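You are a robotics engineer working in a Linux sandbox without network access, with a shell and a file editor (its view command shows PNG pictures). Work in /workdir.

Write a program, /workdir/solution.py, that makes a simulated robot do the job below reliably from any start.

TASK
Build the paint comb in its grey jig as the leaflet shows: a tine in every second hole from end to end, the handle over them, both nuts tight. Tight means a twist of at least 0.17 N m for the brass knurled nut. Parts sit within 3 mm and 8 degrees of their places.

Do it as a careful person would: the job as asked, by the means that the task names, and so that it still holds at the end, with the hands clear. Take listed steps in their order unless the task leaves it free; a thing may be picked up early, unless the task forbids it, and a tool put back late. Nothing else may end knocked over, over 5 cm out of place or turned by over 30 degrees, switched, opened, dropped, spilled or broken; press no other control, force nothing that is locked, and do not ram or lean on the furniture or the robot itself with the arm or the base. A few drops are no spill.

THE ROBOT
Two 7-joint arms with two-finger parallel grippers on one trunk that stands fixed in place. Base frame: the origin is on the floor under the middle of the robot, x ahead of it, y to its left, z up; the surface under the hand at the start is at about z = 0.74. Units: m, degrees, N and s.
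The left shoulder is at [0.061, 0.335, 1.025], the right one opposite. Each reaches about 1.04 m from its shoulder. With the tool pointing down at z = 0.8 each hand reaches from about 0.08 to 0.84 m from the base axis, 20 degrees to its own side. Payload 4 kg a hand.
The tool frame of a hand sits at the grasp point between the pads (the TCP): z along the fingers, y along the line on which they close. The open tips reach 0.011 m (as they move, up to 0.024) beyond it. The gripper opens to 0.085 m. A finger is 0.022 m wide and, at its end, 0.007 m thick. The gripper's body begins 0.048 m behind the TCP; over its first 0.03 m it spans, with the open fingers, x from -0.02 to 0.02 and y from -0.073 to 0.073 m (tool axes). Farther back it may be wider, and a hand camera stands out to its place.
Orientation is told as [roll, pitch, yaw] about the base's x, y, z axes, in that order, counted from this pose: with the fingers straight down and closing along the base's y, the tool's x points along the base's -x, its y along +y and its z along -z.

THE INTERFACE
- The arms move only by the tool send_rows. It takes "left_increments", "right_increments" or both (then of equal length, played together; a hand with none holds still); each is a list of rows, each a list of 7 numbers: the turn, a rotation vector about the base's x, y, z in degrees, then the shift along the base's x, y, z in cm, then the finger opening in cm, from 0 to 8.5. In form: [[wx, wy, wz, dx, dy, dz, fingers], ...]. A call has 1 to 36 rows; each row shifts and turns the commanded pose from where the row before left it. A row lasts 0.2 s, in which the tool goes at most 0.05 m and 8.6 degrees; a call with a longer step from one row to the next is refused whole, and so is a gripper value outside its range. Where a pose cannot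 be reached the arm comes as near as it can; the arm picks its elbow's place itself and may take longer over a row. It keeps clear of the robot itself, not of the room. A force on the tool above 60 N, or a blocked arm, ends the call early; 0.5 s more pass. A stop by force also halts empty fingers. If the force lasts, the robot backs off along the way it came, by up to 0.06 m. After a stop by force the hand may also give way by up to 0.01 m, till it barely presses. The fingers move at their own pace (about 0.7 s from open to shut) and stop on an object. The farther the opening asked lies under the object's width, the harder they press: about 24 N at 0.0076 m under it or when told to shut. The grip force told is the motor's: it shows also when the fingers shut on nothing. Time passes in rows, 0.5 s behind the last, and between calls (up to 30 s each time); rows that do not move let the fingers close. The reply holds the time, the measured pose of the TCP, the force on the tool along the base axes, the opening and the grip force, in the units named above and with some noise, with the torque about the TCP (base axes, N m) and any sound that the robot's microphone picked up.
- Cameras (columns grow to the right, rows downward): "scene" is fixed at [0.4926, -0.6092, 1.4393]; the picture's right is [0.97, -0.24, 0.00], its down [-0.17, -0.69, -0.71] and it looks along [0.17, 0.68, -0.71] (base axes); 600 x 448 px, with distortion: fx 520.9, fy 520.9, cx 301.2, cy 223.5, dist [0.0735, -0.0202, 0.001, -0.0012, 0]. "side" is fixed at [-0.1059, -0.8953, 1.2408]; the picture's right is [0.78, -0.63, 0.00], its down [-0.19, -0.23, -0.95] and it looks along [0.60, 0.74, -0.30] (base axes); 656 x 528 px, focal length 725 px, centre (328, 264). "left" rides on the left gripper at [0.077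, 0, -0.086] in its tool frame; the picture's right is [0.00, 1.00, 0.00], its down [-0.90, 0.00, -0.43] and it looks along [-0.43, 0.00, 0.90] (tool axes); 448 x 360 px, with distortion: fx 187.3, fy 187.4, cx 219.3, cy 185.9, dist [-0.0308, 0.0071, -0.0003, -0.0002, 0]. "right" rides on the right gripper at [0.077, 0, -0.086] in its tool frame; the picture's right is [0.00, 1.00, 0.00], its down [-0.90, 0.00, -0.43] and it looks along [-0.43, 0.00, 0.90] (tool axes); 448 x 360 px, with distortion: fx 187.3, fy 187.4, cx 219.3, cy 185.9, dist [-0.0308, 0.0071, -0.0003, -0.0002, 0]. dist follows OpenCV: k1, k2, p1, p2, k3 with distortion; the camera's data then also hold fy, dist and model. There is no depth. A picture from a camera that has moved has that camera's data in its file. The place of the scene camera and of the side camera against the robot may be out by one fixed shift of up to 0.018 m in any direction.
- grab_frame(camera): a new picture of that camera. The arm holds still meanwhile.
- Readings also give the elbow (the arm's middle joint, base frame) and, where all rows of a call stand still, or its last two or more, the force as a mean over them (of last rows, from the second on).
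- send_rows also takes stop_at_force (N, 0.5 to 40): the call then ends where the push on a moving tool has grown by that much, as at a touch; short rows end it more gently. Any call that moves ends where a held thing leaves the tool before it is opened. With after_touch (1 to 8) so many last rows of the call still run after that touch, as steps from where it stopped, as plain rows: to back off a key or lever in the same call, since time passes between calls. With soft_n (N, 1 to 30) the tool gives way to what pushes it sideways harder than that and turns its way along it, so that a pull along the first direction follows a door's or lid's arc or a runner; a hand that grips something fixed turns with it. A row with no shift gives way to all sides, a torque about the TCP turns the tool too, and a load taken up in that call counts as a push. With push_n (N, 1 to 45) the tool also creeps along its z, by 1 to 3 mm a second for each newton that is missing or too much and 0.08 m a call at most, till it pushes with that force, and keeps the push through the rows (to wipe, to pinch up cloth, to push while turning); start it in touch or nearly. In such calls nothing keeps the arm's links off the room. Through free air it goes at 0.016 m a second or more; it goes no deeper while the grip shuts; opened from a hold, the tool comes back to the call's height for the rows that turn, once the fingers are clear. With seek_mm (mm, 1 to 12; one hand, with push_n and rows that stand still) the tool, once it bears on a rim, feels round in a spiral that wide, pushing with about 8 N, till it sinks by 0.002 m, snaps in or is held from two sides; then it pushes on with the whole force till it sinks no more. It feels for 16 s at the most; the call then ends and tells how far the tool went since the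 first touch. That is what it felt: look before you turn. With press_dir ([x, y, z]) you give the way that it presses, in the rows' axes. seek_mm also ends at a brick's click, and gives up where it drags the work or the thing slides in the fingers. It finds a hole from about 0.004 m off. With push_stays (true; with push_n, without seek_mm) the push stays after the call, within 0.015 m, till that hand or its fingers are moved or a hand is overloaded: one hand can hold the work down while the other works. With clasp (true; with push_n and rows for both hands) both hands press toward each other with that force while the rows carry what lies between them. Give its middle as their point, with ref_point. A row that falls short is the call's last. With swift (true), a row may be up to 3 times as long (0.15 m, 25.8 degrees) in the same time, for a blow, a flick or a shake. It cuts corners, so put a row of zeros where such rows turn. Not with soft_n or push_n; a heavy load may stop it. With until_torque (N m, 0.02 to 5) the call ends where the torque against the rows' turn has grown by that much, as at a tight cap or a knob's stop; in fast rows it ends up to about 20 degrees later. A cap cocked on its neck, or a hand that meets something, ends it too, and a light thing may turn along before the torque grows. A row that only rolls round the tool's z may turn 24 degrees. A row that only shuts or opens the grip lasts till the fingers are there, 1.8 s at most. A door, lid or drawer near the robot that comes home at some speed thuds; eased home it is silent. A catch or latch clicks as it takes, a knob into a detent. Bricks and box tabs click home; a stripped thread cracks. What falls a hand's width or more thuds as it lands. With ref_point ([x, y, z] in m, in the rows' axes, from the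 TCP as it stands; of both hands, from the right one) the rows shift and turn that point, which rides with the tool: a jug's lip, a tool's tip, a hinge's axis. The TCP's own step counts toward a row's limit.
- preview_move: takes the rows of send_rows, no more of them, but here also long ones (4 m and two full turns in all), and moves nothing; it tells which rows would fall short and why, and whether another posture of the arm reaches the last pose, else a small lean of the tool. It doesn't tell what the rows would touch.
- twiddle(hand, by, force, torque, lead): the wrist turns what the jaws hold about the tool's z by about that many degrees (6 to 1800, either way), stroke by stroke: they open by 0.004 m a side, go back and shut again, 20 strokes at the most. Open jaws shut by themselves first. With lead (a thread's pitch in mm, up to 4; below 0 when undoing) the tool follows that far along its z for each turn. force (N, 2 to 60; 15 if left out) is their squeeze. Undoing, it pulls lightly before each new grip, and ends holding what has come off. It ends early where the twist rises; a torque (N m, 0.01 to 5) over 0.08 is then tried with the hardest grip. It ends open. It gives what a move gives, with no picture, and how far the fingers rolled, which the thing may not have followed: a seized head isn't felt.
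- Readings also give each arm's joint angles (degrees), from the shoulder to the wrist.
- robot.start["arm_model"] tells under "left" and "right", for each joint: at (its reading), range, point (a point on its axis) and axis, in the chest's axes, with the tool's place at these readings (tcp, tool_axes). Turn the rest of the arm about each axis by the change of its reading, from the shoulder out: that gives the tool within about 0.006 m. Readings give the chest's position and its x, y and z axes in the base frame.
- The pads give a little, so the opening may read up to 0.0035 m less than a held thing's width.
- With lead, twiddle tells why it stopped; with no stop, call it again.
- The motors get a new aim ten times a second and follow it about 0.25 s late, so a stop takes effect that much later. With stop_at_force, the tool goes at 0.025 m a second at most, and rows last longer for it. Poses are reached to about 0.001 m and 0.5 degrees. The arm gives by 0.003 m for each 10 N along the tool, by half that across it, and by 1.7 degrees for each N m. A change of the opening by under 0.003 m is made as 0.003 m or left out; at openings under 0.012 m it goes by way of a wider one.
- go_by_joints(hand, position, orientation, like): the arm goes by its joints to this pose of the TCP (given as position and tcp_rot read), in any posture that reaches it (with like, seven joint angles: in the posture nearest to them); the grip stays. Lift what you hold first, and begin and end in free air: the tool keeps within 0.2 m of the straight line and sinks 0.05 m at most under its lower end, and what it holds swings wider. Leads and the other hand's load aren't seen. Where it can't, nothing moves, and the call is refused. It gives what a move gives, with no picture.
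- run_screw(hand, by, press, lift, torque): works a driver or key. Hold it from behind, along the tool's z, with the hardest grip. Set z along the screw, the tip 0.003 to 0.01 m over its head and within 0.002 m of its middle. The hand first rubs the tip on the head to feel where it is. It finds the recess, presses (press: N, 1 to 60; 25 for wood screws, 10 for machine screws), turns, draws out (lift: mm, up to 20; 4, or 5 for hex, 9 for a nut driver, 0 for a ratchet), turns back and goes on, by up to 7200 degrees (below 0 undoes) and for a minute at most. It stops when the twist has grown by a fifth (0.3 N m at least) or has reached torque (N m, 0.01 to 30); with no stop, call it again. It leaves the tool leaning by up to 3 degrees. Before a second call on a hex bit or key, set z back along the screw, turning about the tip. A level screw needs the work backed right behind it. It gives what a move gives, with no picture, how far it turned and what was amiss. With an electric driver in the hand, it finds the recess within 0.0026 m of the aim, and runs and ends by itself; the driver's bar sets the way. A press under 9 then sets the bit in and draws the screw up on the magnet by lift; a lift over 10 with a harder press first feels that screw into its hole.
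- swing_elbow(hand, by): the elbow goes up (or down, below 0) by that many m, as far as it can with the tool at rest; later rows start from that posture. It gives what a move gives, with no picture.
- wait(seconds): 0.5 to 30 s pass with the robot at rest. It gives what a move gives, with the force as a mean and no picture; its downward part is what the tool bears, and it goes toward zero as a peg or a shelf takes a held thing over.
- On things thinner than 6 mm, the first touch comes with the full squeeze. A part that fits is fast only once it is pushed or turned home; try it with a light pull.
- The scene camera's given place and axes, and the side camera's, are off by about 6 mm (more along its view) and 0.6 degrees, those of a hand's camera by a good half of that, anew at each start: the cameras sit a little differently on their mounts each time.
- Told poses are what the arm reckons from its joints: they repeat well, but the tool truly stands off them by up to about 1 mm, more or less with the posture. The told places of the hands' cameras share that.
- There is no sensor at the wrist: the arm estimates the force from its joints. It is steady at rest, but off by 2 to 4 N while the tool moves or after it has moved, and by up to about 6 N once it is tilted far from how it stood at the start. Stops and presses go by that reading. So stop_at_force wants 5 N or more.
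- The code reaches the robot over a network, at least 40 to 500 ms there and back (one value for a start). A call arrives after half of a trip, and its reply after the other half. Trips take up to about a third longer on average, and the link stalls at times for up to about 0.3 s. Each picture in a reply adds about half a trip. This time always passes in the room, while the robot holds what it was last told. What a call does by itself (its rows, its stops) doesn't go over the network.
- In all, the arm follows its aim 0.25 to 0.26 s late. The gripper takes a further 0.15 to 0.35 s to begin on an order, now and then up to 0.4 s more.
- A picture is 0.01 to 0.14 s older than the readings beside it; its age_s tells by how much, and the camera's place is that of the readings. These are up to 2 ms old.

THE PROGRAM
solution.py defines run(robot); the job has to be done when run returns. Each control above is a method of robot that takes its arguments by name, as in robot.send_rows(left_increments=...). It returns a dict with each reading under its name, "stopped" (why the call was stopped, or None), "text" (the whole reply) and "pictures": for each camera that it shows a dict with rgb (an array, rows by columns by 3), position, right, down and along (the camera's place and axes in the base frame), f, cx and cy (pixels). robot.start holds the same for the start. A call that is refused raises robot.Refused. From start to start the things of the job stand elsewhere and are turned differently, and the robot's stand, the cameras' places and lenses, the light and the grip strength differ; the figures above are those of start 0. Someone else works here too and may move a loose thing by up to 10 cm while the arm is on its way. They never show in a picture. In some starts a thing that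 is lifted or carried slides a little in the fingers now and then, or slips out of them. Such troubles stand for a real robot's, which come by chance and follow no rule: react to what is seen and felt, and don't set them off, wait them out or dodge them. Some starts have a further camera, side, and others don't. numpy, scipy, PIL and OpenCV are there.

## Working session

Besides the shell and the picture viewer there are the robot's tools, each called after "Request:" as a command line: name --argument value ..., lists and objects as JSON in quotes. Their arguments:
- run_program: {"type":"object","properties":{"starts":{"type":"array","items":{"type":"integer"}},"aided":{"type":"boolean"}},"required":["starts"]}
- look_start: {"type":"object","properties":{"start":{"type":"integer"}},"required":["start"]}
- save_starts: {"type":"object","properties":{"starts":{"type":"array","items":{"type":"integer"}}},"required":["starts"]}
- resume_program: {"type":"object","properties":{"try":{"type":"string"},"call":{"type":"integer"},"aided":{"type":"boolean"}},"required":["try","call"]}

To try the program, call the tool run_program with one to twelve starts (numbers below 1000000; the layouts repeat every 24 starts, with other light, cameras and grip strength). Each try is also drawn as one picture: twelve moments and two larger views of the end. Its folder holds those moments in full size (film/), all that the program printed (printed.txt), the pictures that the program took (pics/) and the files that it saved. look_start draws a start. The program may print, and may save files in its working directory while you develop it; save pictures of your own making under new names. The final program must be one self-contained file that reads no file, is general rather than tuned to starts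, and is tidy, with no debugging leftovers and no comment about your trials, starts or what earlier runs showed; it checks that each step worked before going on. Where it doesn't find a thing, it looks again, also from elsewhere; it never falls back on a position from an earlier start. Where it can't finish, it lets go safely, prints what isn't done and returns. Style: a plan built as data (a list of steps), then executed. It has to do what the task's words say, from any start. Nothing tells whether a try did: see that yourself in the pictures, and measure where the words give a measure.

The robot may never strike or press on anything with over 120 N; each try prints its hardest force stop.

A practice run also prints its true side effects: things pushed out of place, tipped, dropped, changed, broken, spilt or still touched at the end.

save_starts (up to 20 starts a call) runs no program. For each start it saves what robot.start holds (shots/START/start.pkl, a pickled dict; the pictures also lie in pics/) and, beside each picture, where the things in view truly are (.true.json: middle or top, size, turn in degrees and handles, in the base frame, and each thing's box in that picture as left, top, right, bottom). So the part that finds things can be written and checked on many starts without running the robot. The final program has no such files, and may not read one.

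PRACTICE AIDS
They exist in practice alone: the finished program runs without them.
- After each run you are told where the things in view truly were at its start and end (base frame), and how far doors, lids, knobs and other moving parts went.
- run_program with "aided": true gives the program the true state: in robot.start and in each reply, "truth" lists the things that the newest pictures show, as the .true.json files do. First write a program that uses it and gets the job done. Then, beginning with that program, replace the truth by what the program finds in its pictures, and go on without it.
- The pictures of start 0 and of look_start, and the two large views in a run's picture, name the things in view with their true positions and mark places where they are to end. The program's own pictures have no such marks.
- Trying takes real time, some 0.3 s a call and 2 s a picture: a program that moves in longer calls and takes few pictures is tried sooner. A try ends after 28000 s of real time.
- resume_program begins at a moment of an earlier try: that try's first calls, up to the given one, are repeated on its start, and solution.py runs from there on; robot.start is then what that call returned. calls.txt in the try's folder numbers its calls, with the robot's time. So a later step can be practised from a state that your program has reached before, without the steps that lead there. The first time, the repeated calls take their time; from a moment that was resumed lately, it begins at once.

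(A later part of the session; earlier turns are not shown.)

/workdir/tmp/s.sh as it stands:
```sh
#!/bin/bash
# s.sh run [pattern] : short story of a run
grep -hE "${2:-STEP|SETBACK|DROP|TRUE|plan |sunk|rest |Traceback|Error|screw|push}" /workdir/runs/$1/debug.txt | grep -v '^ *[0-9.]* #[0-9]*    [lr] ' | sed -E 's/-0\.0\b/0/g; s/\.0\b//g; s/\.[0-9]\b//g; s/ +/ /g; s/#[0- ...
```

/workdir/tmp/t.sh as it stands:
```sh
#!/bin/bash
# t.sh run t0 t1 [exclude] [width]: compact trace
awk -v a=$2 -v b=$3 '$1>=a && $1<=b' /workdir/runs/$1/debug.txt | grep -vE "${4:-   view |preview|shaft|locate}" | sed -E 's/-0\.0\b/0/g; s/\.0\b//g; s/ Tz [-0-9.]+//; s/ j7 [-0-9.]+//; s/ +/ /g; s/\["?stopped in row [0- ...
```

```bash
cd /workdir; bash tmp/t.sh 049_start21 266 345 "   view |shaft|locate" 230
```

```text
 268.6 #141 l 13 (356.9 202.6 890.4|30.4 0.3 0.2) e[-0.1 0.6 0.4 -0.1 0.3 0.2] F [0 0 0] w 0.0847 0.1 
 268.6 #142 stock tine [(421.5 237.3 746.3|-15 84.5 0), (679.3 -90.2 799|0 0 0), (529.3 -86.8 799|0 0 0), (729.5 -91.5 799|0 0 0)] 
 268.6 #142 TRUE tine err [ 1. 1. -1.] tilt 84 84 w (-84.4 -212.3 -45.2|75.7 84.5 0)
 268.6 #143 preview left (612.1 171.3 834.2|44.3 49.5 0) every row is in reach
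 268.6 #144 preview left (617 168.4 835.8|59.3 44.5 0) every row is in reach
 268.6 #145 preview left (408.3 240.8 769.1|165 -40 0) left hand would fall short: row 13, 14, 15, 16 (row 13: joint 4 at its end (1 is at the shoulder); short by 0.007 m and 7 degrees; no clear posture reaches the last pose from 
 273.6 #146 l 11 (410 481.3 1019.8|82.4 0.1 -0.2) e[0 1.3 -0.2 -0.1 0.1 -0.2] F [1 1 1] w 0.0847 0.1 
 273.6 #147 preview right (606.5 187 835.8|-0.7 44.5 0) every row is in reach
 273.6 #148 preview right (408.3 240.8 769.1|165 -40 0) every row is in reach
 273.6 #149 preview left (617.4 169.2 837.3|59.3 39.5 0) every row is in reach
 273.6 #150 preview right (607.4 187 837.3|-0.7 39.5 0) every row is in reach
 273.6 #151 preview right (406.8 241.2 768.3|165 -45 0) every row is in reach
 273.6 #152 preview left (632.7 168 838.7|104.3 34.5 0) every row is in reach
 273.6 #153 preview right (632.7 168 838.7|104.3 34.5 0) every row is in reach
 273.6 #154 preview right (405.4 241.6 767.4|165 -50 0) every row is in reach
 273.6 #155 preview left (632.4 169.2 839.9|104.3 29.5 0) every row is in reach
 273.6 #156 preview left (404.1 242 766.2|165 -55 0) left hand would fall short: row 12, 13, 14, 15, 16 (row 12: joint 4 at its end (1 is at the shoulder); short by 0.018 m and 5 degrees; no clear posture reaches the last pose fro
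 273.6 #157 preview right (627.7 168.6 839.9|89.3 29.5 0) every row is in reach
 273.6 #158 preview left (636.1 172.2 840.9|119.3 24.5 0) every row is in reach
 273.6 #159 preview right (627.7 170.1 840.9|89.3 24.5 0) every row is in reach
 273.6 #160 preview left (638.5 175.9 841.7|134.3 19.5 0) every row is in reach
 273.6 #161 preview left (401.7 242.6 761.8|165 -70 0) left hand would fall short: row 11, 12, 13, 14, 15, 16 (row 11: joint 4 at its end (1 is at the shoulder); short by 0.008 m and 2 degrees; no clear posture reaches the last po
 273.6 #161 plan tine (421.5 237.3 746.3|-15 84.5 0) 72.3 (right, (405.4 241.6 767.4|165 -50 0), (0, 0, 0.0055))
 282.1 #162 r 24 (331.7 229.2 921|159.6 -47.6 0) e[2.7 -32.8 88 -5.4 2.4 0] F [-0 1 -1] w 0.0266 0.1 
 282.1 #163 sighted tine (421.5 237.3 746.3|165 -84.5 0) 0 off (0 0 0|0 0 0)
 283.3 #164 r 6 (331.9 228.8 921.2|159.5 -47.6 0) e[-47.1 -20.2 131.2 -5.5 2.4 0] F [-0 1 -1] w 0.0266 0.1 
 284.2 #165 r 6 (331.9 228.8 921.1|159.5 -47.6 0) e[-47.1 -20.2 131.1 -5.5 2.4 0] F [-0 1 -1] w 0.0266 0 
 285.1 #166 r 6 (331.9 228.8 921.1|159.5 -47.6 0) e[-47.1 -20.2 131.1 -5.5 2.4 0] F [-0 1 -1] w 0.0266 0.1 
 285.1 #166 SETBACK put a tine into hole 3 the right arm fell short 
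 290.1 #167 r 21 (409.4 -481.3 1019.4|72.5 0 0) e[-0.6 -1.3 -0.6 0 0 0] F [0 0 -1] w 0.0266 0.1 
 292.8 #168 l 10 (355.8 199.9 890|30 0.2 0.2) e[-0.2 -0.1 0 0 0.2 0.2] F [0 -0 -0] w 0.0847 0 
 296.5 #170 l 13 (459.8 172.5 890.4|120.1 0.1 0.1) e[0.8 0.5 0.4 0.1 0.1 0.1] F [-0.38, 1, 0.3] w 0.0847 0 
 300.2 #172 l 13 (487 275.9 890.4|-150.2 0 0.3) e[0 0.9 0.4 -0.2 0 0.3] F [-0 0 1] w 0.0847 0 
 303.8 #174 l 13 (384 303.5 890.2|-60 0 -0.2) e[0 1.5 0.2 0 0 -0.2] F [1 2 0] w 0.0847 0 
 303.8 #175 stock tine [(421.6 237.3 746.3|-15.5 84.5 0), (679.3 -90.2 799|0 0 0), (529.3 -86.8 799|0 0 0), (729.5 -91.5 799|0 0 0)] 
 303.8 #175 TRUE tine err [ 1. 0. -1.] tilt 84 84 w (-84.5 -212.1 -45.2|75.2 84.5 0)
 307.4 #176 l 9 (408.6 481.4 1020.5|-37.7 0.3 -0.1) e[-1.4 1.4 0.5 -0.2 0.3 -0.1] F [0 1 -0] w 0.0847 0 
 307.4 #176 plan tine (421.6 237.3 746.3|-15.5 84.5 0) 72.3 (right, (405.5 241.8 767.4|164.5 -50 0), (0, 0, 0.0055))
 311.8 #177 r 24 (339.6 165.3 935|152.4 -43.5 -0.1) e[9.6 -97.7 102 -12.1 6.5 -0.1] F [0.3, 2.3, -3] w 0.0266 0.1 
 311.8 #178 sighted tine (421.4 237.7 746.3|164.5 -84.5 0) 0.97 off (0.2 -0.3 0.3|0 0 0)
 313.5 #179 r 7 (360.2 207.4 861.6|158.5 -46.8 0.2) e[-18.8 -41.6 71.6 -6 3.2 0.2] F [0.3, 1.6, -3] w 0.0266 0 
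 314.4 #180 r 5 (360 207.2 861.8|158.4 -46.8 0.1) e[-19 -41.8 71.8 -6.1 3.2 0.1] F [0 1 -3] w 0.0266 0 
 315.3 #181 r 5 (360 207.2 861.8|158.4 -46.8 0.1) e[-19 -41.8 71.8 -6.1 3.2 0.1] F [0 1 -3] w 0.0266 0 
 315.3 #181 SETBACK put a tine into hole 3 the right arm fell short 
 316.5 #182 r 22 (360 207 895.6|158.4 -46.7 0) e[-50 687 -124.4 83.9 -46.7 0] F [0 1 -4] w 0.0266 0 
 319.7 #183 l 8 (388.9 312.6 896.5|-61.9 1.3 -1.7) e[4.9 10.6 6.5 -1.9 1.3 -1.7] F [7 29 12] w 0.0836 0 
 323.5 #185 l 13 (482.1 264.3 884.8|-148.2 -1.8 1.4) e[-4.9 -10.7 -5.2 1.8 -1.8 1.4] F [-0 -0 0] w 0.0847 0.1 
 327.2 #187 l 13 (459.1 171.9 890.4|120 0.2 -0.1) e[0.1 -0.1 0.4 0 0.2 -0.1] F [0 0 0] w 0.0847 0.1 
 330.9 #189 l 13 (366.1 184.8 897.2|32.3 1.7 -0.1) e[9.1 -15.2 7.2 2.3 1.7 -0.1] F [17 -29 5] w 0.0821 0 
 330.9 #190 stock tine [(421.4 237.5 746.3|-15.5 84.5 0), (679.3 -90.2 799|0 0 0), (529.3 -86.8 799|0 0 0), (729.5 -91.5 799|0 0 0)] 
 330.9 #190 TRUE tine err [ 1. 1. -1.] tilt 84 84 w (-84.6 -212.4 -45.2|75.2 84.5 0)
 333.5 #191 l 11 (380.9 276.5 944.2|49.4 2 0.1) e[-29.1 -203.5 -75.8 -33.1 2 0.1] F [3 -10 5] w 0.0847 0.1 [the left upper arm leant on something, up to 55 N, stops so far: 1, stopped in row 5 (left hand): the arm was blocked (han
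 333.5 #191 SETBACK put a tine into hole 3 the left arm was stopped: stopped in row 5 (left hand): the arm was blocked (hand on the other arm); the commanded pose is now the measured one 
 333.5 #191 TRUE tine err [ 1. 1. -1.] tilt 84 84 w (-84.6 -212.4 -45.2|75.2 84.5 0)
 335.8 #192 l 8 (389 289.9 952.4|56.7 2.2 -3.9) e[-21 -190.1 -67.6 -25.8 2.2 -3.9] F [-1, 0.6, 2.1] w 0.0847 0 [the left upper arm leant on something, up to 34 N, stops so far: 2, the hardest at 66 N, stopped in row 3 (right hand)
 335.8 #192 SETBACK put a tine into hole 3 the left arm was stopped: stopped in row 3 (right hand): the force on the tool passed its limit at 66 N (the readings are from after the stop) (hand on the other arm); the commanded pose 
 335.8 #192 TRUE tine err [ 1. 1. -1.] tilt 84 84 w (-84.6 -212.4 -45.2|75.2 84.5 0)
 338.2 #193 l 8 (410.5 478.2 1021|86.9 0 -0.2) e[0.5 -1.8 1 -0.1 0 -0.2] F [0 0 -0] w 0.0847 0.1 [the left upper arm leant on something, up to 6 N, stops so far: 2, the hardest at 66 N]
 343.2 #194 r 21 (398.1 -459.7 1029.5|81.1 -0.2 5.3) e[-11.9 20.3 9.5 6.6 -0.2 5.3] F [0 1 -1] w 0.0266 0 [stops so far: 2, the hardest at 66 N]
 344.6 #195 r 3 (409.5 -479.6 1019.5|78.8 -0.3 -0.5) e[-0.5 0.4 -0.5 -0.2 -0.3 -0.5] F [1 0 -2] w 0.0266 0.1 [stops so far: 2, the hardest at 66 N]
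 344.6 #195 plan tine (421.4 237.5 746.3|-15.5 84.5 0) 72.3 (right, (405.3 241.9 767.4|164.5 -50 0), (0, 0, 0.0055))
```

```bash
cd /workdir; bash tmp/s.sh 049_start14 "STEP|SETBACK|DROP|TRUE|plan |sunk|rest |sits|stock" 190 | awk '/STEP 8/,0' | head -60
```

```text
 383 STEP 8 put a tine into hole 9
 383 TRUE tine err [0. 1. 1.] tilt 0 0 w (283 94 12|90 0 0)
 383 plan tine (771 -132 799|0 0 0) 23 (right, (768 -132 827|-165 -15 0))
 401 DROP tine row 0 (759 -106 902|-157 0 0)
 401 !! the tine slipped 
 416 stock tine [(688 -3 746|161 84 0)] vague
 430 stock tine [(688 -3 746|160 84 0)] 
 430 plan tine (688 -3 746|160 84 0) relay 128 (left, (693 -3 768|115 -5 0))
 452 rest (400 162 746|-90 84 0) (400 166 769|-134 -2 -2)
 454 DROP tine row 6 (400 161 744|-84 84 -5)
 454 !! the tine slipped 
 470 stock tine [(401 157 746|-84 84 0)] 
 470 TRUE tine err [ 1. 0. -1.] tilt 84 84 w (-10 -277 -45|6 84 0)
 470 plan tine (401 157 746|-84 84 0) 67 (left, (399 174 767|96 -50 0))
 502 sunk tine -0
 514 sits tine (0 0 0|0 0 0) 1
 514 STEP 9 set the handle over the tines
 514 TRUE handle err [-0. 1. -1.] tilt 3 3 w (-424 -61 -25|-53 2 -0)
 514 plan handle (616 575 745|-143 2 -0) 4 (left, (617 576 792|-143 0 -0))
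 538 DROP handle row 0 (677 152 845|89 0 0)
 538 !! the handle slipped 
 552 stock handle [(675 150 828|88 -5 -0)] 
 552 TRUE handle err [-0. 0. -1.] tilt 6 6 w (-1 -1 58|179 -5 -0)
 552 plan handle (675 150 828|88 -5 -0) 8 (left, (675 155 877|88 -5 -0))
 573 DROP handle row 3 (677 149 837|89 0 -0)
 573 !! the handle slipped 
 587 stock handle [(678 151 807|89 0 0)] 
 587 STEP 10 set the first nut on its stud
 587 TRUE nut err [-1. 0. 0.] tilt 0 0 w (175 -60 -46|90 0 0)
 587 plan nut (615 -24 740|0 0 0) 3 (left, (615 -24 766|105 0 0))
 618 sunk nut 0
 632 sits nut (0 -0 -0|0 0 0) 0.85
 632 STEP 11 set the second nut on its stud
 632 TRUE nut err [ 0. -0. 0.] tilt 0 0 w (369 40 -37|90 0 0)
 632 plan nut (714 -218 749|0 0 0) 17 (right, (711 -218 776|-165 -10 0))
 647 DROP nut row 2 (697 -143 867|-160 -0 -0)
 647 !! the nut slipped 
 663 stock nut [(712 -215 749|0 0 0)] 
 663 TRUE nut err [0. 0. 0.] tilt 0 0 w (366 38 -37|90 0 0)
 663 plan nut (712 -215 749|0 0 0) 13 (right, (709 -216 776|-165 -10 0))
 684 sunk nut 0
 699 sits nut (0 0 0|0 0 0) 0.83
```

```bash
cd /workdir; bash tmp/s.sh 049_start18 "STEP|SETBACK|DROP|TRUE|sunk|rest |sits|stock" 190 | head -40; echo;  bash tmp/s.sh 049_start15 "STEP|SETBACK|DROP|TRUE|sunk|rest |sits|stock|stud|aim" 190 | awk '/STEP 11/,0' | head -40
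```

```text
 0 STEP 0 look over the tines and nuts
 17 stock tine [(672 -183 799|0 0 0), (772 -183 799|0 0 0), (622 -183 799|0 0 0), (722 -183 799|0 0 0), (572 -182 799|0 0 0)] 
 17 stock nut [(716 -217 749|0 0 0), (621 -273 749|0 0 0)] 
 17 STEP 1 look over the bar and handle
 39 stock bar [(624 310 749|168 -0 0)] 
 39 stock handle [(651 435 748|-148 -0 0)] 
 39 STEP 2 find the jig
 54 STEP 3 lay the bar in the jig
 54 TRUE bar err [-0. -0. 1.] tilt 0 0 w (-260 -51 -34|-101 -0 0)
 70 DROP bar row 1 (675 51 808|90 0 -0)
 70 !! the bar slipped 
 84 stock bar [(669 49 797|-90 -0 -24)] 
 84 TRUE bar err [-0. -1. -0.] tilt 22 24 w (1 -4 12|-0 -0 -24)
 84 !! no hand can get at the bar 
 99 stock bar [(669 49 797|-90 -0 -24)] 
 99 TRUE bar err [-0. -1. 0.] tilt 22 24 w (1 -4 12|-0 -0 -24)
 99 !! no hand can get at the bar 
 115 stock bar [(669 49 797|-90 0 -24)] 
 115 TRUE bar err [-0. -1. 0.] tilt 22 24 w (1 -4 13|-0 0 -24)

 678 STEP 11 set the second nut on its stud
 678 TRUE nut err [-8. 10. 0.] tilt 0 0 w (328 -53 -37|90 0 0)
 685 !! the nut is not where it was seen 
 705 stock nut [(631 -188 749|0 0 0)] 
 705 TRUE nut err [1. 0. 0.] tilt 0 0 w (337 -44 -37|90 0 0)
 722 DROP nut row 6 (659 44 866|-150 0 0)
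 722 !! the nut slipped 
 738 stock nut [(636 34 749|0 0 0)] 
 738 TRUE nut err [-0. -0. -2.] tilt 180 0 w (114 -40 -37|90 0 0)
 759 stud (677 55 827|-90 0 0) 0.87 (-0 0 0|0 0 0)
 761 aim nut 0 off (0 0 10|0 -0 -0)
 763 sunk nut 1
 777 sits nut (2 1 0|0 0 0) 0.52
```

```bash
cd /workdir; cat src/b_vis.py
```

```text
# ------------------------------------------------------------------ seeing

class View:
    """One picture of a hand's camera, with its colour classes and the part that the hand hides."""

    def __init__(self, picture, hand_pose, opening, mount):
        u, _, vt = np.linalg.svd(np.array([picture["right"], picture["down"], picture["along"]], float).T)
        self.told = np.eye(4)
        self.told[:3, :3], self.told[:3, 3] = u @ vt, picture["position"]
        self.focal = np.array([picture["f"], picture.get("fy", picture["f"])])
        self.centre = np.array([picture["cx"], picture["cy"]])
        self.dist = np.array(picture.get("dist", np.zeros(5)), float)
        self.remount(mount)
        self.rgb = cv2.GaussianBlur(np.asarray(picture["rgb"], np.float32), (0, 0), 0.6)
        self.open = np.ones(self.rgb.shape[:2], np.float32)
        self.hide([apply(hand_pose, solid) for solid in finger_solids(opening)])
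        self.tints = self._classify()
        self.items = remember_view(picture, hand_pose, opening, mount) #DBG

    def remount(self, mount):
        self.camera = self.told @ mount
        self.to_camera = inverse(self.camera)

    def _classify(self):
        """Colour classes from 0 to 1, judged against the grey of the table."""
        shades = np.log(self.rgb + 4) @ np.float32([(1, 0, 1 / 3), (-1, -1, 1 / 3), (0, 1, 1 / 3)])
        red, blue, light = np.moveaxis(shades, 2, 0)
        table = (self.open > 0) & (abs(red) < 0.15) & (abs(blue - 0.05) < 0.14) & (light > 4.5) & (light < 5.45)
        if table.sum() > 500:
            red, blue, light = np.moveaxis(shades - np.median(shades[table], 0), 2, 0)
        else:
            red, blue, light = red, blue - 0.05, light - 5.0
        plain = ramp(abs(red) + abs(blue - 0.03), 0.30, 0.18)
        yellow = ramp(-blue - 1.6 * red, 0.12, 0.35) * ramp(red, -0.12, -0.02)
        teal = ramp(red, -0.08, -0.35) * ramp(blue - 0.3 * red, -0.08, 0.04)
        return {"dark": ramp(light, -0.05, -0.55) * plain,
                "beech": ramp(red + 0.35 * blue, 0.085, 0.145) * ramp(red, 0.10, 0.18),
                "board": ramp(np.hypot(red - 0.18, blue + 0.29), 0.12, 0.06),
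                "teal": teal,
                "not teal": 1 - teal,
                "green": ramp(red, 0.05, -0.30) * ramp(blue - 0.3 * red, -0.03, -0.12),
                "brass": np.maximum(yellow, ramp(light, 0.33, 0.45) * ramp(red, 0.14, 0.08))}

    def project(self, points):
        local = apply(self.to_camera, points)
        depth = np.maximum(local[..., 2], 0.005)
        x, y = np.clip(local[..., 0] / depth, -9, 9), np.clip(local[..., 1] / depth, -9, 9)
        k1, k2, p1, p2, k3 = self.dist
        r = np.minimum(x * x + y * y, 3.0)
        scale = 1 + r * (k1 + r * (k2 + r * k3))
        return np.stack([x * scale + 2 * p1 * x * y + p2 * (r + 2 * x * x),
                         y * scale + 2 * p2 * x * y + p1 * (r + 2 * y * y)], -1) * self.focal + self.centre

    def hide(self, solids):
        """Leaves out the parts of the picture that these convex solids cover."""
        for solid in solids:
            hull = cv2.convexHull(np.round(self.project(solid)).astype(np.int32))
            cv2.fillConvexPoly(self.open, hull, 0.0)
            cv2.polylines(self.open, [hull], True, 0.0, 3)

    def without(self, solids, above=0.0):
        view = copy.copy(self)
        view.open = self.open.copy()
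        view.hide([solid for solid in solids if solid[:, 2].max() > above])
        return view

    @staticmethod
    def sample(image, pixels):
        pixels = np.asarray(pixels, np.float32)
        flat = pixels.reshape(len(pixels), -1, 2)
        values = cv2.remap(np.asarray(image, np.float32), flat[..., 0], flat[..., 1], cv2.INTER_LINEAR)
        return values.reshape(pixels.shape[:-1] + image.shape[2:])

    def shows(self, pixels):
        return self.sample(self.open, pixels) > 0.99


@dataclass
class Marks:
    """Points of a model, each measured in a view along one direction."""
    view: View
    points: np.ndarray
    directions: np.ndarray
    places: np.ndarray
    spread: float             # pixels
    worth: np.ndarray         # what each mark adds to the proof of the sides, and of the ends

    def misses(self, pose):
        return (self.view.project(apply(pose, self.points)) * self.directions).sum(1) - self.places

    def agreement(self, pose):
        sides, ends = self.worth[abs(self.misses(pose)) < 1.2].sum(0)
        return min(sides, 1) * (0.4 + 0.6 * min(ends, 1))


def outline(view, model, pose):
    """Points on the model's silhouette and the outward directions there."""
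    hulls = []
    for solid in model.solids:
        pixels = view.project(apply(pose, solid))
        order = cv2.convexHull(pixels.astype(np.float32), returnPoints=False).ravel()
        corners, pixels = solid[order], pixels[order]
        sides = np.roll(pixels, -1, 0) - pixels
        lengths = np.linalg.norm(sides, axis=1) + 1e-9
        hulls.append((corners, pixels, np.c_[sides[:, 1], -sides[:, 0]] / lengths[:, None], lengths))
    points, directions = [], []
    for corners, _, normals, lengths in hulls:
        counts = np.clip(np.round(lengths / 2.5), 1, 80).astype(int)
        side = np.repeat(np.arange(len(counts)), counts)
        along = np.concatenate([(np.arange(n) + 0.5) / n for n in counts])[:, None]
        points.append(corners[side] * (1 - along) + np.roll(corners, -1, 0)[side] * along)
        directions.append(normals[side])
    points, directions = np.vstack(points), np.vstack(directions)
    beyond = view.project(apply(pose, points)) + 0.7 * directions
    free = np.ones(len(points), bool)
    for _, pixels, normals, _ in hulls:
        free &= (beyond @ normals.T - (pixels * normals).sum(1)).max(1) > 0
    return points[free], directions[free]


def profiles(view, model, pose, reach):
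    """Looks along lines across the silhouette. Returns its marks, the lines' steps and how edge-like these are."""
    points, directions = outline(view, model, pose)
    pixels = view.project(apply(pose, points))
    steps = np.arange(-reach - 2, reach + 2.1, 0.5)
    lines = pixels[:, None] + steps[None, :, None] * directions[:, None]
    colour, tint, shown = view.sample(view.rgb, lines), view.sample(view.tints[model.tint], lines), view.shows(lines)
    slope = np.linalg.norm(colour[:, 2:] - colour[:, :-2], axis=2)
    crest = (slope / (ndimage.maximum_filter1d(slope, 7) + 1e-6)) ** 2
    sharp = slope / (ndimage.uniform_filter1d(colour[:, 1:-1].mean(2), 13) + 4)
    # beside a dark thing there may be a shadow that is darker still
    if model.tint == "dark":
        leaving = ramp(tint[:, :-8], 0.0, 0.2) * ramp(sharp[:, 3:-3], 0.03, 0.11)
    else:
        leaving = ramp(tint[:, :-8] - tint[:, 8:], 0.1, 0.5) * ramp(sharp[:, 3:-3], 0.005, 0.04)
    shown = shown[:, :-8] & shown[:, 8:]
    merit = np.where(shown, crest[:, 3:-3] * leaving, 0.25)
    in_view = shown[:, shown.shape[1] // 2]
    lengthwise = view.project(apply(pose, points + (0.001, 0, 0))) - pixels
    at_end = abs((lengthwise * directions).sum(1)) > 0.6 * np.linalg.norm(lengthwise, axis=1)
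    groups = np.c_[~at_end, at_end] | model.is_round
    worth = groups / np.maximum(groups[in_view].sum(0), np.maximum(groups.sum(0) * (0.4, 0.25), 1))
    return Marks(view, points, directions, (pixels * directions).sum(1), 0.5, worth), steps[4:-4], merit


def edge_marks(view, model, pose, reach):
    """Finds the model's silhouette within reach pixels of where the pose puts it."""
    marks, steps, merit = profiles(view, model, pose, reach + 1)
    best = (merit * np.exp(-0.5 * (steps / (reach + 0.5)) ** 2))[:, 2:-2].argmax(1)
    window = best[:, None] + np.arange(5)
    peak = np.take_along_axis(merit, window, 1)
    weights = np.maximum(peak - 0.4 * peak.max(1, keepdims=True), 0) + 1e-9
    found = peak[:, 2] > 0.35
    places = marks.places + (weights * steps[window]).sum(1) / weights.sum(1)
    worth = marks.worth[found]
    if model.is_round:
        worth[:, 1] = 1 / max(found.sum(), 1)
    return Marks(view, marks.points[found], marks.directions[found], places[found], marks.spread, worth)


def hole_marks(view, model, pose, reach):
    """Finds the model's holes, as colourless spots, within reach pixels of where the pose puts them."""
    points, places, expected = [], [], 0
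    for hole in model.holes:
        centre = apply(pose, hole)
        pixel = view.project(centre)
        radius = view.focal[0] * model.bore / 2 / max(apply(view.to_camera, centre)[2], 0.05)
        size = int(reach + 1.7 * radius + 3)
        grid = np.dstack(np.meshgrid(np.arange(-size, size + 1), np.arange(-size, size + 1))) + np.round(pixel)
        distance = np.linalg.norm(grid - pixel, axis=2)
        if radius < 1.4 or not view.shows(grid)[distance < radius + 2].all():
            continue
        expected += 1
        colour = view.sample(view.rgb, grid) @ np.float32((-1, 1, 0) if model.tint == "teal" else (1, 0, -1))
        palest = np.where(distance <= reach, cv2.GaussianBlur(colour, (0, 0), 0.6 * radius), np.inf).argmin()
        spot = grid.reshape(-1, 2)[palest]
        for _ in range(2):
            distance = np.linalg.norm(grid - spot, axis=2)
            core, ring = distance < 1.2 * radius + 1.2, abs(distance - 1.3 * radius - 2) < 1
            around = np.median(colour[ring])
            depth = around - colour[core].min()
            weights = ramp(around - colour, 0.25 * depth, 0.6 * depth + 1e-6) * core + 1e-9
            spot = (weights[..., None] * grid).sum((0, 1)) / weights.sum()
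        if depth > 0.15 * around > 0 and np.percentile(colour[ring], 15) > around - 0.6 * depth:
            points += [hole, hole]
            places += list(spot)
    return Marks(view, np.reshape(points, (-1, 3)), np.tile(np.eye(2), (len(points) // 2, 1)), np.array(places),
                 0.15, np.full((len(points), 2), 0.5 / max(expected, 1)))


def gradient(misses, freedom, step):
    """How the misses change when each part of a step changes by as much as it is free to."""
    error = misses(step)
    return np.array([misses(step + 0.01 * change) - error for change in np.diag(freedom)[freedom > 0]]).T / 0.01


def solve(misses, freedom, step):
    """Improves a step by robust least squares; each of its parts is expected to lie within its freedom."""
    free, slopes = freedom > 0, gradient(misses, freedom, step)
    scaled = step[free] / freedom[free]
    error = misses(step) - slopes @ scaled
    for tolerance in (8, 4, 2, 2, 2):
        weights = 1 / (1 + ((error + slopes @ scaled) / tolerance) ** 2)
        scaled = -np.linalg.solve(slopes.T @ (weights[:, None] * slopes) + np.eye(free.sum()),
                                  slopes.T @ (weights * error))
    step = np.zeros(len(step))
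    step[free] = scaled * freedom[free]
    return step


def consensus(sights, guess, freedom):
    """The step from a guess that puts most of the silhouettes on edges. A sight is a view and a model."""
    reach, slopes, merits = 24, [], []
    for view, model in sights:
        marks, _, merit = profiles(view, model, guess, reach)
        slopes.append(gradient(lambda step: marks.misses(guess @ nudge(step)), freedom, np.zeros(6)))
        merits.append(merit * (marks.worth @ (0.6, 0.4))[:, None] / len(sights))
    slopes, merits = np.vstack(slopes).astype(np.float32), np.vstack(merits)
    scatter = np.random.default_rng(0).normal(size=(2400, slopes.shape[1])).astype(np.float32)
    best, rows = 0 * scatter[:1], np.arange(len(slopes))
    for scale in (1, 0.3, 0.1, 0.04):
        blur = np.clip(0.4 * scale * np.linalg.norm(slopes, axis=1).mean(), 1, 6)
        trials = np.vstack([best, np.resize(best, scatter.shape) + scale * scatter])
        columns = np.clip(2 * (trials @ slopes.T + reach) + 0.5, 0, 4 * reach).astype(np.intp)
        scores = ndimage.gaussian_filter1d(merits, blur)[rows, columns].sum(1) * np.hypot(1, blur / 2)
        best = trials[np.argsort(0.01 * (trials ** 2).sum(1) - scores)[:int(60 * scale) + 4]]
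    step = np.zeros(6)
    step[freedom > 0] = best[0] * freedom[freedom > 0]
    return step


def polish(sights, guess, freedom, step, finder, reaches):
    """Draws a step from a guess onto marks. Returns the step and how well it agrees, from 0 to 1."""
    for reach in reaches:
        found = [finder(view, model, guess @ nudge(step), reach) for view, model in sights]
        step = solve(lambda trial: np.hstack([marks.misses(guess @ nudge(trial)) / marks.spread for marks in found]),
                     freedom, step)
    return step, np.mean([marks.agreement(guess @ nudge(step)) for marks in found])


def fit(sights, guess, freedom):
    """Fits a thing by its silhouette and then, more finely, by its holes. Returns its pose and a score up to 1."""
    sights = [(view, model) for view, model in sights
              if view.shows(view.project(apply(guess, filling(model)))).mean() > 0.1]
    if not sights:
        return guess, 0.0
    step, score = polish(sights, guess, freedom, consensus(sights, guess, freedom), edge_marks, (2, 1.5))
    pose = guess @ nudge(step)
    drilled = [(view, model) for view, model in sights if model.holes]
    if drilled and score > 0.2:
        step, agreement = polish(drilled, pose, freedom / 4, np.zeros(6), hole_marks, (3, 2))
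        if agreement > 0.6:
            return pose @ nudge(step), score + 0.3 * (1 - score)
    return pose, score


def refit(view, model, guess, freedom):
    return fit([(view, model)], guess, freedom)


def recheck(view, model, pose, freedom):
    """Fits a thing again, however it lies, with a freedom that is counted from the level."""
    level = frame(pose[:3, 3], angles(pose)[0])
    lie = inverse(level) @ pose
    found, score = refit(view, model.moved(lie), level, freedom)
    return found @ lie, score


def candidates(view, model, level, around, radius):
    """Level poses, best first, where the model's plan covers a patch of its own colour."""
    length, width, height = model.plan
    cell = 0.003 if length > 0.1 else 0.0015
    count = fft.next_fast_len(int((2 * radius + length + 0.03) / cell))
    axis = (np.arange(count) - count // 2) * cell
    x, y = np.meshgrid(axis, axis)
    pixels = view.project(np.dstack([x + around[0], y + around[1], np.full(x.shape, level + height)]))
    evidence = (view.sample(view.tints[model.tint], pixels) - 0.4) * view.shows(pixels)
    spectrum = fft.rfft2(evidence.astype(np.float32))
    best, yaws = np.full(x.shape, -1.0), np.zeros(x.shape)
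    for yaw in np.arange(0, 180, 4) if length > width else [0]:
        c, s = np.cos(np.radians(yaw)), np.sin(np.radians(yaw))
        outside = (np.maximum(abs(c * x + s * y) - length / 2, abs(c * y - s * x) - width / 2)
                   if length > width else np.hypot(x, y) - width / 2)
        inner, band = outside < 0, (outside > 0.003) & (outside < 0.003 + min(0.012, width / 2))
        kernel = fft.ifftshift(inner / inner.sum() - band / band.sum()).astype(np.float32)
        score = fft.irfft2(spectrum * fft.rfft2(kernel), x.shape)
        yaws[score > best] = yaw
        best = np.maximum(best, score)
    best[np.hypot(x, y) > radius] = -1
    poses = []
    while len(poses) < model.count + 2 and best.max() > 0.25:
        k = np.unravel_index(best.argmax(), best.shape)
        poses.append(frame((x[k] + around[0], y[k] + around[1], level), yaws[k]))
        best[np.hypot(x - x[k], y - y[k]) < max(0.015, length / 3)] = -1
    return poses


def distinct(model, fits):
    """Of poses with their scores, the good ones that are not the same thing again, the surest first."""
    poses = []
    for pose, score in sorted(fits, key=lambda entry: -entry[1]):
        if score > model.least_score and all(apart(pose, other) > model.plan[1] * 0.7 for other in poses):
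            poses.append(pose)
    return poses[:model.count]


def find(view, model, around, radius):
    """The poses of the upright things of this kind that one view shows within a radius of a pose."""
    fits = [refit(view, model, guess, model.freedom)
            for guess in candidates(view, model, model.levels[0], around[:2, 3], radius)]
    trace("find", model.name, [(brief(p), round(q, 2)) for p, q in fits if q > 0.3]) #DBG
    view.items += [(model, p, "%.2f" % q) for p, q in fits] #DBG
    return distinct(model, fits)


def rod_evidence(views, starts, ends, radius):
    """How much each of these lines looks like a thin steel rod, from 0 to 1."""
    points = starts[:, None] + np.linspace(0.1, 0.95, 12)[:, None] * (ends - starts)[:, None]
    total, count = 0.0, 5.0
    for view in views:
        pixels = view.project(points)
        along = pixels[:, -1] - pixels[:, 0]
        length = np.linalg.norm(along, axis=1, keepdims=True) + 1e-6
        half = view.focal[0] * radius / np.maximum(apply(view.to_camera, points)[..., 2:], 0.05)
        across = half * (-1, -0.45, 0, 0.45, 1) + (-1.8, 0, 0, 0, 1.8)
        lines = pixels[:, :, None] + across[..., None] * (along[:, ::-1] * (1, -1) / length)[:, None, None]
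        shades = view.sample(view.rgb, lines) @ np.float32([(1 / 3, 1), (1 / 3, 0), (1 / 3, -1)])
        inner, outer = shades[:, :, 1:-1], shades[:, :, (0, -1)]
        brighter, darker = inner.max(2) - outer.max(2), outer.min(2) - inner.min(2)
        excess = np.maximum(brighter[..., 0], 0) + np.maximum(darker, 0).sum(2)
        shown = view.shows(pixels) & (length > 5 * half[:, 0])
        total = total + (ramp(excess / (outer[..., 0].mean(2) + 20), 0.02, 0.25) * shown).sum(1)
        count = count + shown.sum(1)
    return total / count


def carve(views, model, around, radius, solids):
    """Lumps of the model's colour that the views agree on, each as its middle and its longest direction."""
    cell = 0.003 if model.is_round else 0.005
    axis = np.arange(-radius, radius, cell)
    grid = np.stack(np.meshgrid(axis + around[0, 3], axis + around[1, 3], np.arange(TABLE + 0.003, 0.89, cell)), -1)
    votes = 0
    for view in views:
        tinted = ramp(view.tints[model.tint], 0.2, 0.6)
        verdicts = tinted * view.open - 0.7 * (1 - tinted) * view.without(solids).open
        votes = votes + view.sample(verdicts, view.project(grid))
    labels, _ = ndimage.label(votes > 1.2)
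    lumps = []
    for number, part in enumerate(ndimage.find_objects(labels), 1):
        inside = labels[part] == number
        points, weights = grid[part][inside], (votes[part][inside] - 1) ** 2
        if 0.02 < len(points) * cell ** 3 / np.prod(np.ptp(np.vstack(model.solids), axis=0)) < 12:
            lumps.append((weights.sum(), np.average(points, 0, weights), longest_direction(points, weights)))
    return [lump[1:] for lump in sorted(lumps, key=lambda lump: -lump[0])[:model.count + 3]]


def coverage(views, model, pose):
    """How well a round thing's colour fills its silhouettes and ends there, from 0 to 1."""
    inside, outside = [], []
    for view in views:
        points, directions = outline(view, model, pose)
        centre = view.project(apply(pose, model.middle))
        spokes = view.project(apply(pose, points)) - centre
        for values, pixels in ((inside, centre + np.multiply.outer((0.35, 0.55, 0.75), spokes)),
                               (outside, centre + 1.3 * spokes + 1.5 * directions)):
            values.extend(view.sample(view.tints[model.tint], pixels)[view.shows(pixels)])
    return sum(inside) / (len(inside) + 40) - sum(outside) / (len(outside) + 13)


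def fit_upright(views, model, middle):
    """Fits a round thing that stands upright about there; it is set on its level if that is near."""
    sights = [(view, model) for view in views]
    pose, score = fit(sights, frame(middle - model.middle), leeway(3, 3, 4))
    level = min(model.levels, key=lambda level: abs(level - pose[2, 3]))
    if abs(level - pose[2, 3]) < 0.003:
        return fit(sights, raised(pose, level - pose[2, 3]), leeway(2, 2, 0))
    return pose, score


def fit_tine(views, middle):
    """Fits a tine by its head and, unless it hangs in a hole, by its shaft."""
    def shaft(yaws, leans):
        poses = np.array([frame(middle, yaw, lean) for yaw in yaws for lean in leans])
        axes = poses[:, :3, 2]
        evidence = rod_evidence(views, middle - axes * 0.008, middle - axes * (SHAFT + 0.004), 0.002)
        evidence *= middle[2] - axes[:, 2] * (SHAFT + TINE.middle[2]) > TABLE - 0.004
        best = (evidence * (1 - 0.5 * ramp(-axes[:, 2], 0, 0.4))).argmax()   # a tip seldom points up
        return poses[best] @ shift(*-TINE.middle), evidence[best]

    upright, score = fit_upright(views, TINE, middle)
    middle = apply(upright, TINE.middle)
    pose, evidence = shaft(range(0, 360, 4), range(0, 181, 4))
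    if middle[2] > TINE.levels[0] and (evidence < 0.5 or tilt(pose) < 15):
        return upright, score
    for spread in (6, 3):
        pose, score = fit([(view, TINE) for view in views], pose, leeway(2, 2, 2))
        middle = apply(pose, TINE.middle)
        steps = np.linspace(-spread, spread, 13)
        pose, evidence = shaft(bearing(-pose[:3, 2]) + steps, tilt(pose) + 2 * steps)
    trace("shaft", brief(pose), round(tilt(pose), 1), round(middle[2] * 1000, 1), round(score, 2), round(evidence, 2)) #DBG
    level = min((TABLE, BOARD), key=lambda level: abs(level + LYING_HEIGHT - middle[2]))
    if abs(level + LYING_HEIGHT - middle[2]) < 0.003:
        lean = LYING_TILT if abs(tilt(pose) - LYING_TILT) < (20 if on_clear_table(pose) else 7) else tilt(pose)
        pose = frame((*middle[:2], level + LYING_HEIGHT), bearing(-pose[:3, 2]), lean) @ shift(*-TINE.middle)
    return pose, np.sqrt(score * ramp(evidence, 0.1, 0.5))


def fit_nut(views, middle):
    """Fits a nut that lies flat or else stands on its rim or leans."""
    pose, score = fit_upright(views, NUT, middle)
    if score > 0.7:
        return pose, score
    guesses = [frame(middle, yaw, lean) @ shift(*-NUT.middle) for lean in (30, 80) for yaw in range(0, 360, 45)]
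    other, agreement = max((fit([(view, NUT) for view in views], guess, leeway(3, 3, 3, 12, 12)) for guess in guesses),
                           key=lambda entry: entry[1])
    return (other, agreement - 0.1) if agreement - 0.1 > score else (pose, score)


def fit_long(views, model, middle, direction):
    """Fits a long thing, trying each way in which it may be rolled about its length."""
    sights = [(view, model) for view in views]
    fits = []
    for roll in (0, 90, -90, 30, -30, 60, -60, 120, -120, 150, -150, 180):
        guess = frame(middle, bearing(direction), degrees(asin(direction[2])), roll) @ shift(*-model.middle * 0.8)
        pose, score = fit(sights, guess, leeway(15, 5, 5, 10 if roll else 0, 3, 2))
        if score > 0.2:
            pose, score = fit(sights, pose, leeway(6, 2, 2, 5 if roll else 0, 1, 1))
        if model.rods:
            ends = np.array([apply(pose, [(x, 0, z) for z in heights]) for x, _, heights in model.rods])
            score *= 0.6 + 0.4 * ramp(rod_evidence(views, ends[:, 0], ends[:, 1], 0.003).mean(), 0.1, 0.6)
        fits.append((pose, score if roll else score + 0.1 * score))
        if fits[0][1] > 0.85:
            break
    return max(fits, key=lambda entry: entry[1])


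def locate(views, model, around, radius, known):
    """Poses and scores of things of this kind, however they lie, that several views show among known things."""
    solids = [solid for other, pose in known for solid in other.placed(pose)]
    alike = [apply(pose, solid) for other, pose in known if other.tint == model.tint for solid in other.solids]
    views = [view.without(alike) for view in views]
    fits = []
    for middle, direction in carve(views, model, around, radius, solids):
        clear = [view.without(solids, above=middle[2] + 0.015) for view in views]
        if model.is_round:
            pose, score = (fit_tine if model is TINE else fit_nut)(clear, middle)
            fits.append((pose, 0.5 * score + 0.65 * coverage(clear, model, pose)))
        else:
            fits.append(fit_long(clear, model, middle, direction))
    trace("locate", model.name, [(brief(p), round(q, 2)) for p, q in fits]) #DBG
    for view in views: view.items += [(model, p, "%.2f" % q) for p, q in fits] #DBG
    return fits


def board_points(views, around):
    """Points just under the top of the boards, as far as the views show these round a pose."""
    xs, ys = (0.004 * (round(middle / 0.004) + np.arange(-40, 41)) for middle in around[:2, 3])
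    grid = box(xs, ys, (BOARD - 0.002,)).reshape(len(xs), len(ys), 3)
    votes = sum(view.sample((view.tints["board"] - 0.4) * view.open, view.project(grid)) for view in views)
    return grid[ndimage.binary_dilation(votes > 1)]


def adjust_mount(things, freedom, points, sightings):
    """Finds how a camera truly sits on its hand from things that it saw from several sides.

    A sighting is a view, a thing's number and the pixels of these points of it.
    Returns the mount, the things as they were found and the typical miss in pixels.
    """
    def placed(step):
        return [thing @ nudge(part) for thing, part in zip(things, step[6:].reshape(-1, 6))]

    def misses(step):
        poses = placed(step)
        for view in {view for view, _, _ in sightings}:
            view.remount(nudge(step[:6]))
        return np.ravel([view.project(apply(poses[k], points)) - pixels for view, k, pixels in sightings])

    freedom = np.r_[leeway(3, 3, 6, 0.4, 0.4, 0.4), np.tile(freedom, len(things))]
    step = np.zeros(len(freedom))
    for _ in range(4):
        step = solve(lambda trial: misses(trial) / 0.3, freedom, step)
    return nudge(step[:6]), placed(step), float(np.percentile(abs(misses(step)), 80))
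```

View /workdir/runs/049_start14/film.png

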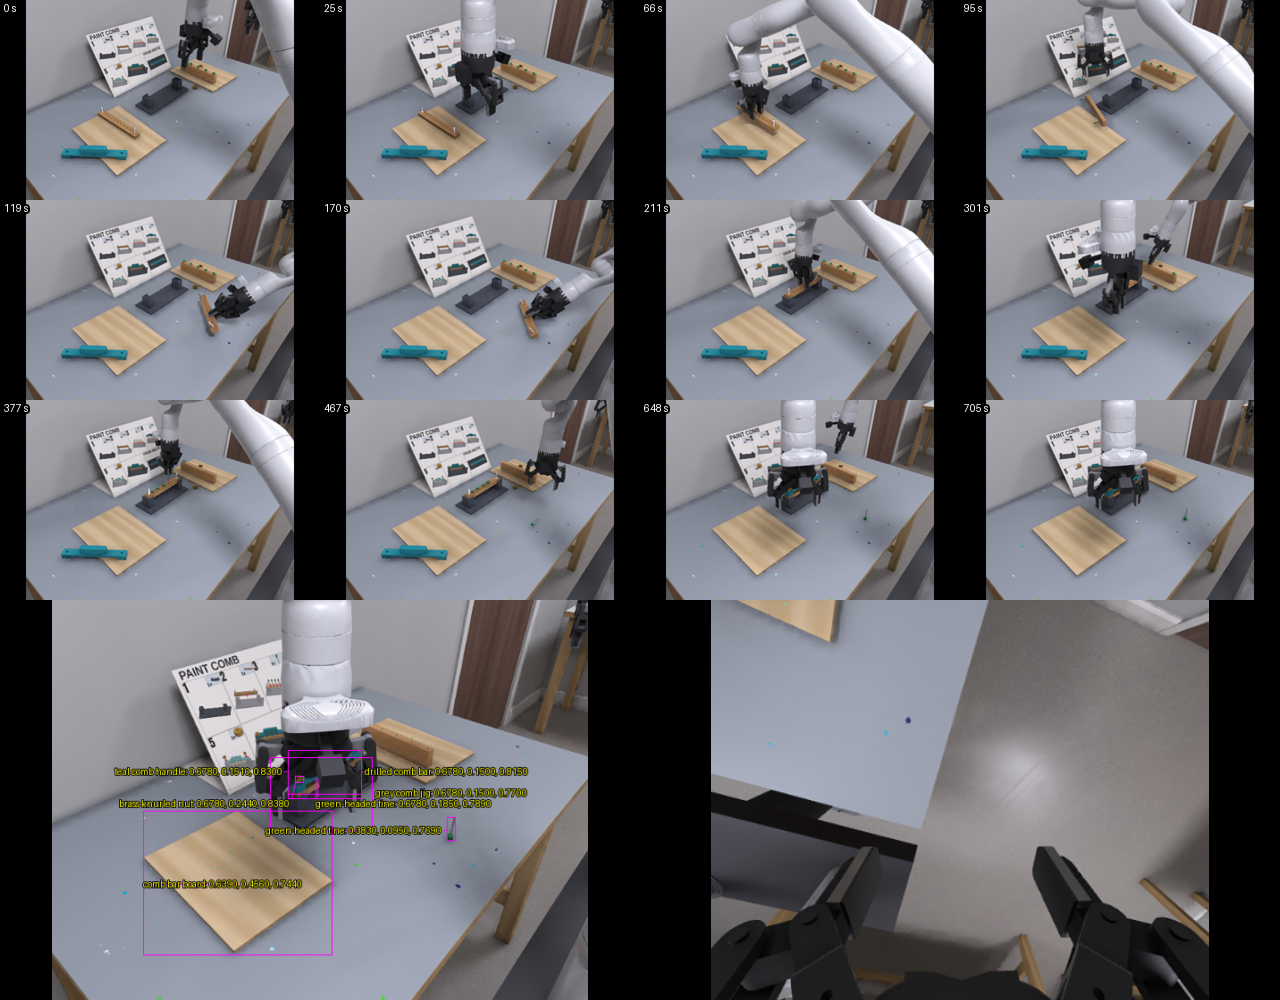

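```bash
cd /workdir; bash tmp/s.sh 049_start14 "STEP|SETBACK|DROP|TRUE|sunk|rest |sits|stock" 190 | awk '/STEP 4/,/STEP 8/' | head -60
```

```text
 232 STEP 4 put a tine into hole 1
 232 TRUE tine err [-1. 1. 1.] tilt 0 0 w (275 -5 12|90 0 0)
 255 sunk tine -0
 260 sits tine (0 0 0|0 0 0) 1
 260 STEP 5 put a tine into hole 3
 260 TRUE tine err [-0. 0. 1.] tilt 0 0 w (272 -54 12|90 0 0)
 281 sunk tine -0
 285 sits tine (0 0 0|0 0 0) 1
 285 STEP 6 put a tine into hole 5
 285 TRUE tine err [-1. 1. 1.] tilt 0 0 w (279 45 12|90 0 0)
 305 DROP tine row 0 (716 -93 901|-161 -0 -0)
 305 !! the tine slipped 
 322 stock tine [(572 -116 799|0 0 0), (721 -127 799|0 0 0), (771 -132 799|0 0 0)] 
 322 TRUE tine err [0. 0. 1.] tilt 0 0 w (279 45 12|90 0 0)
 345 sunk tine -1
 350 sits tine (-0 -0 0|0 0 0) 0.93
 350 STEP 7 put a tine into hole 7
 350 TRUE tine err [0. 0. 1.] tilt 0 0 w (267 -106 12|89 0 0)
 379 sunk tine 0
 383 sits tine (0 0 0|0 0 0) 1
 383 STEP 8 put a tine into hole 9
```

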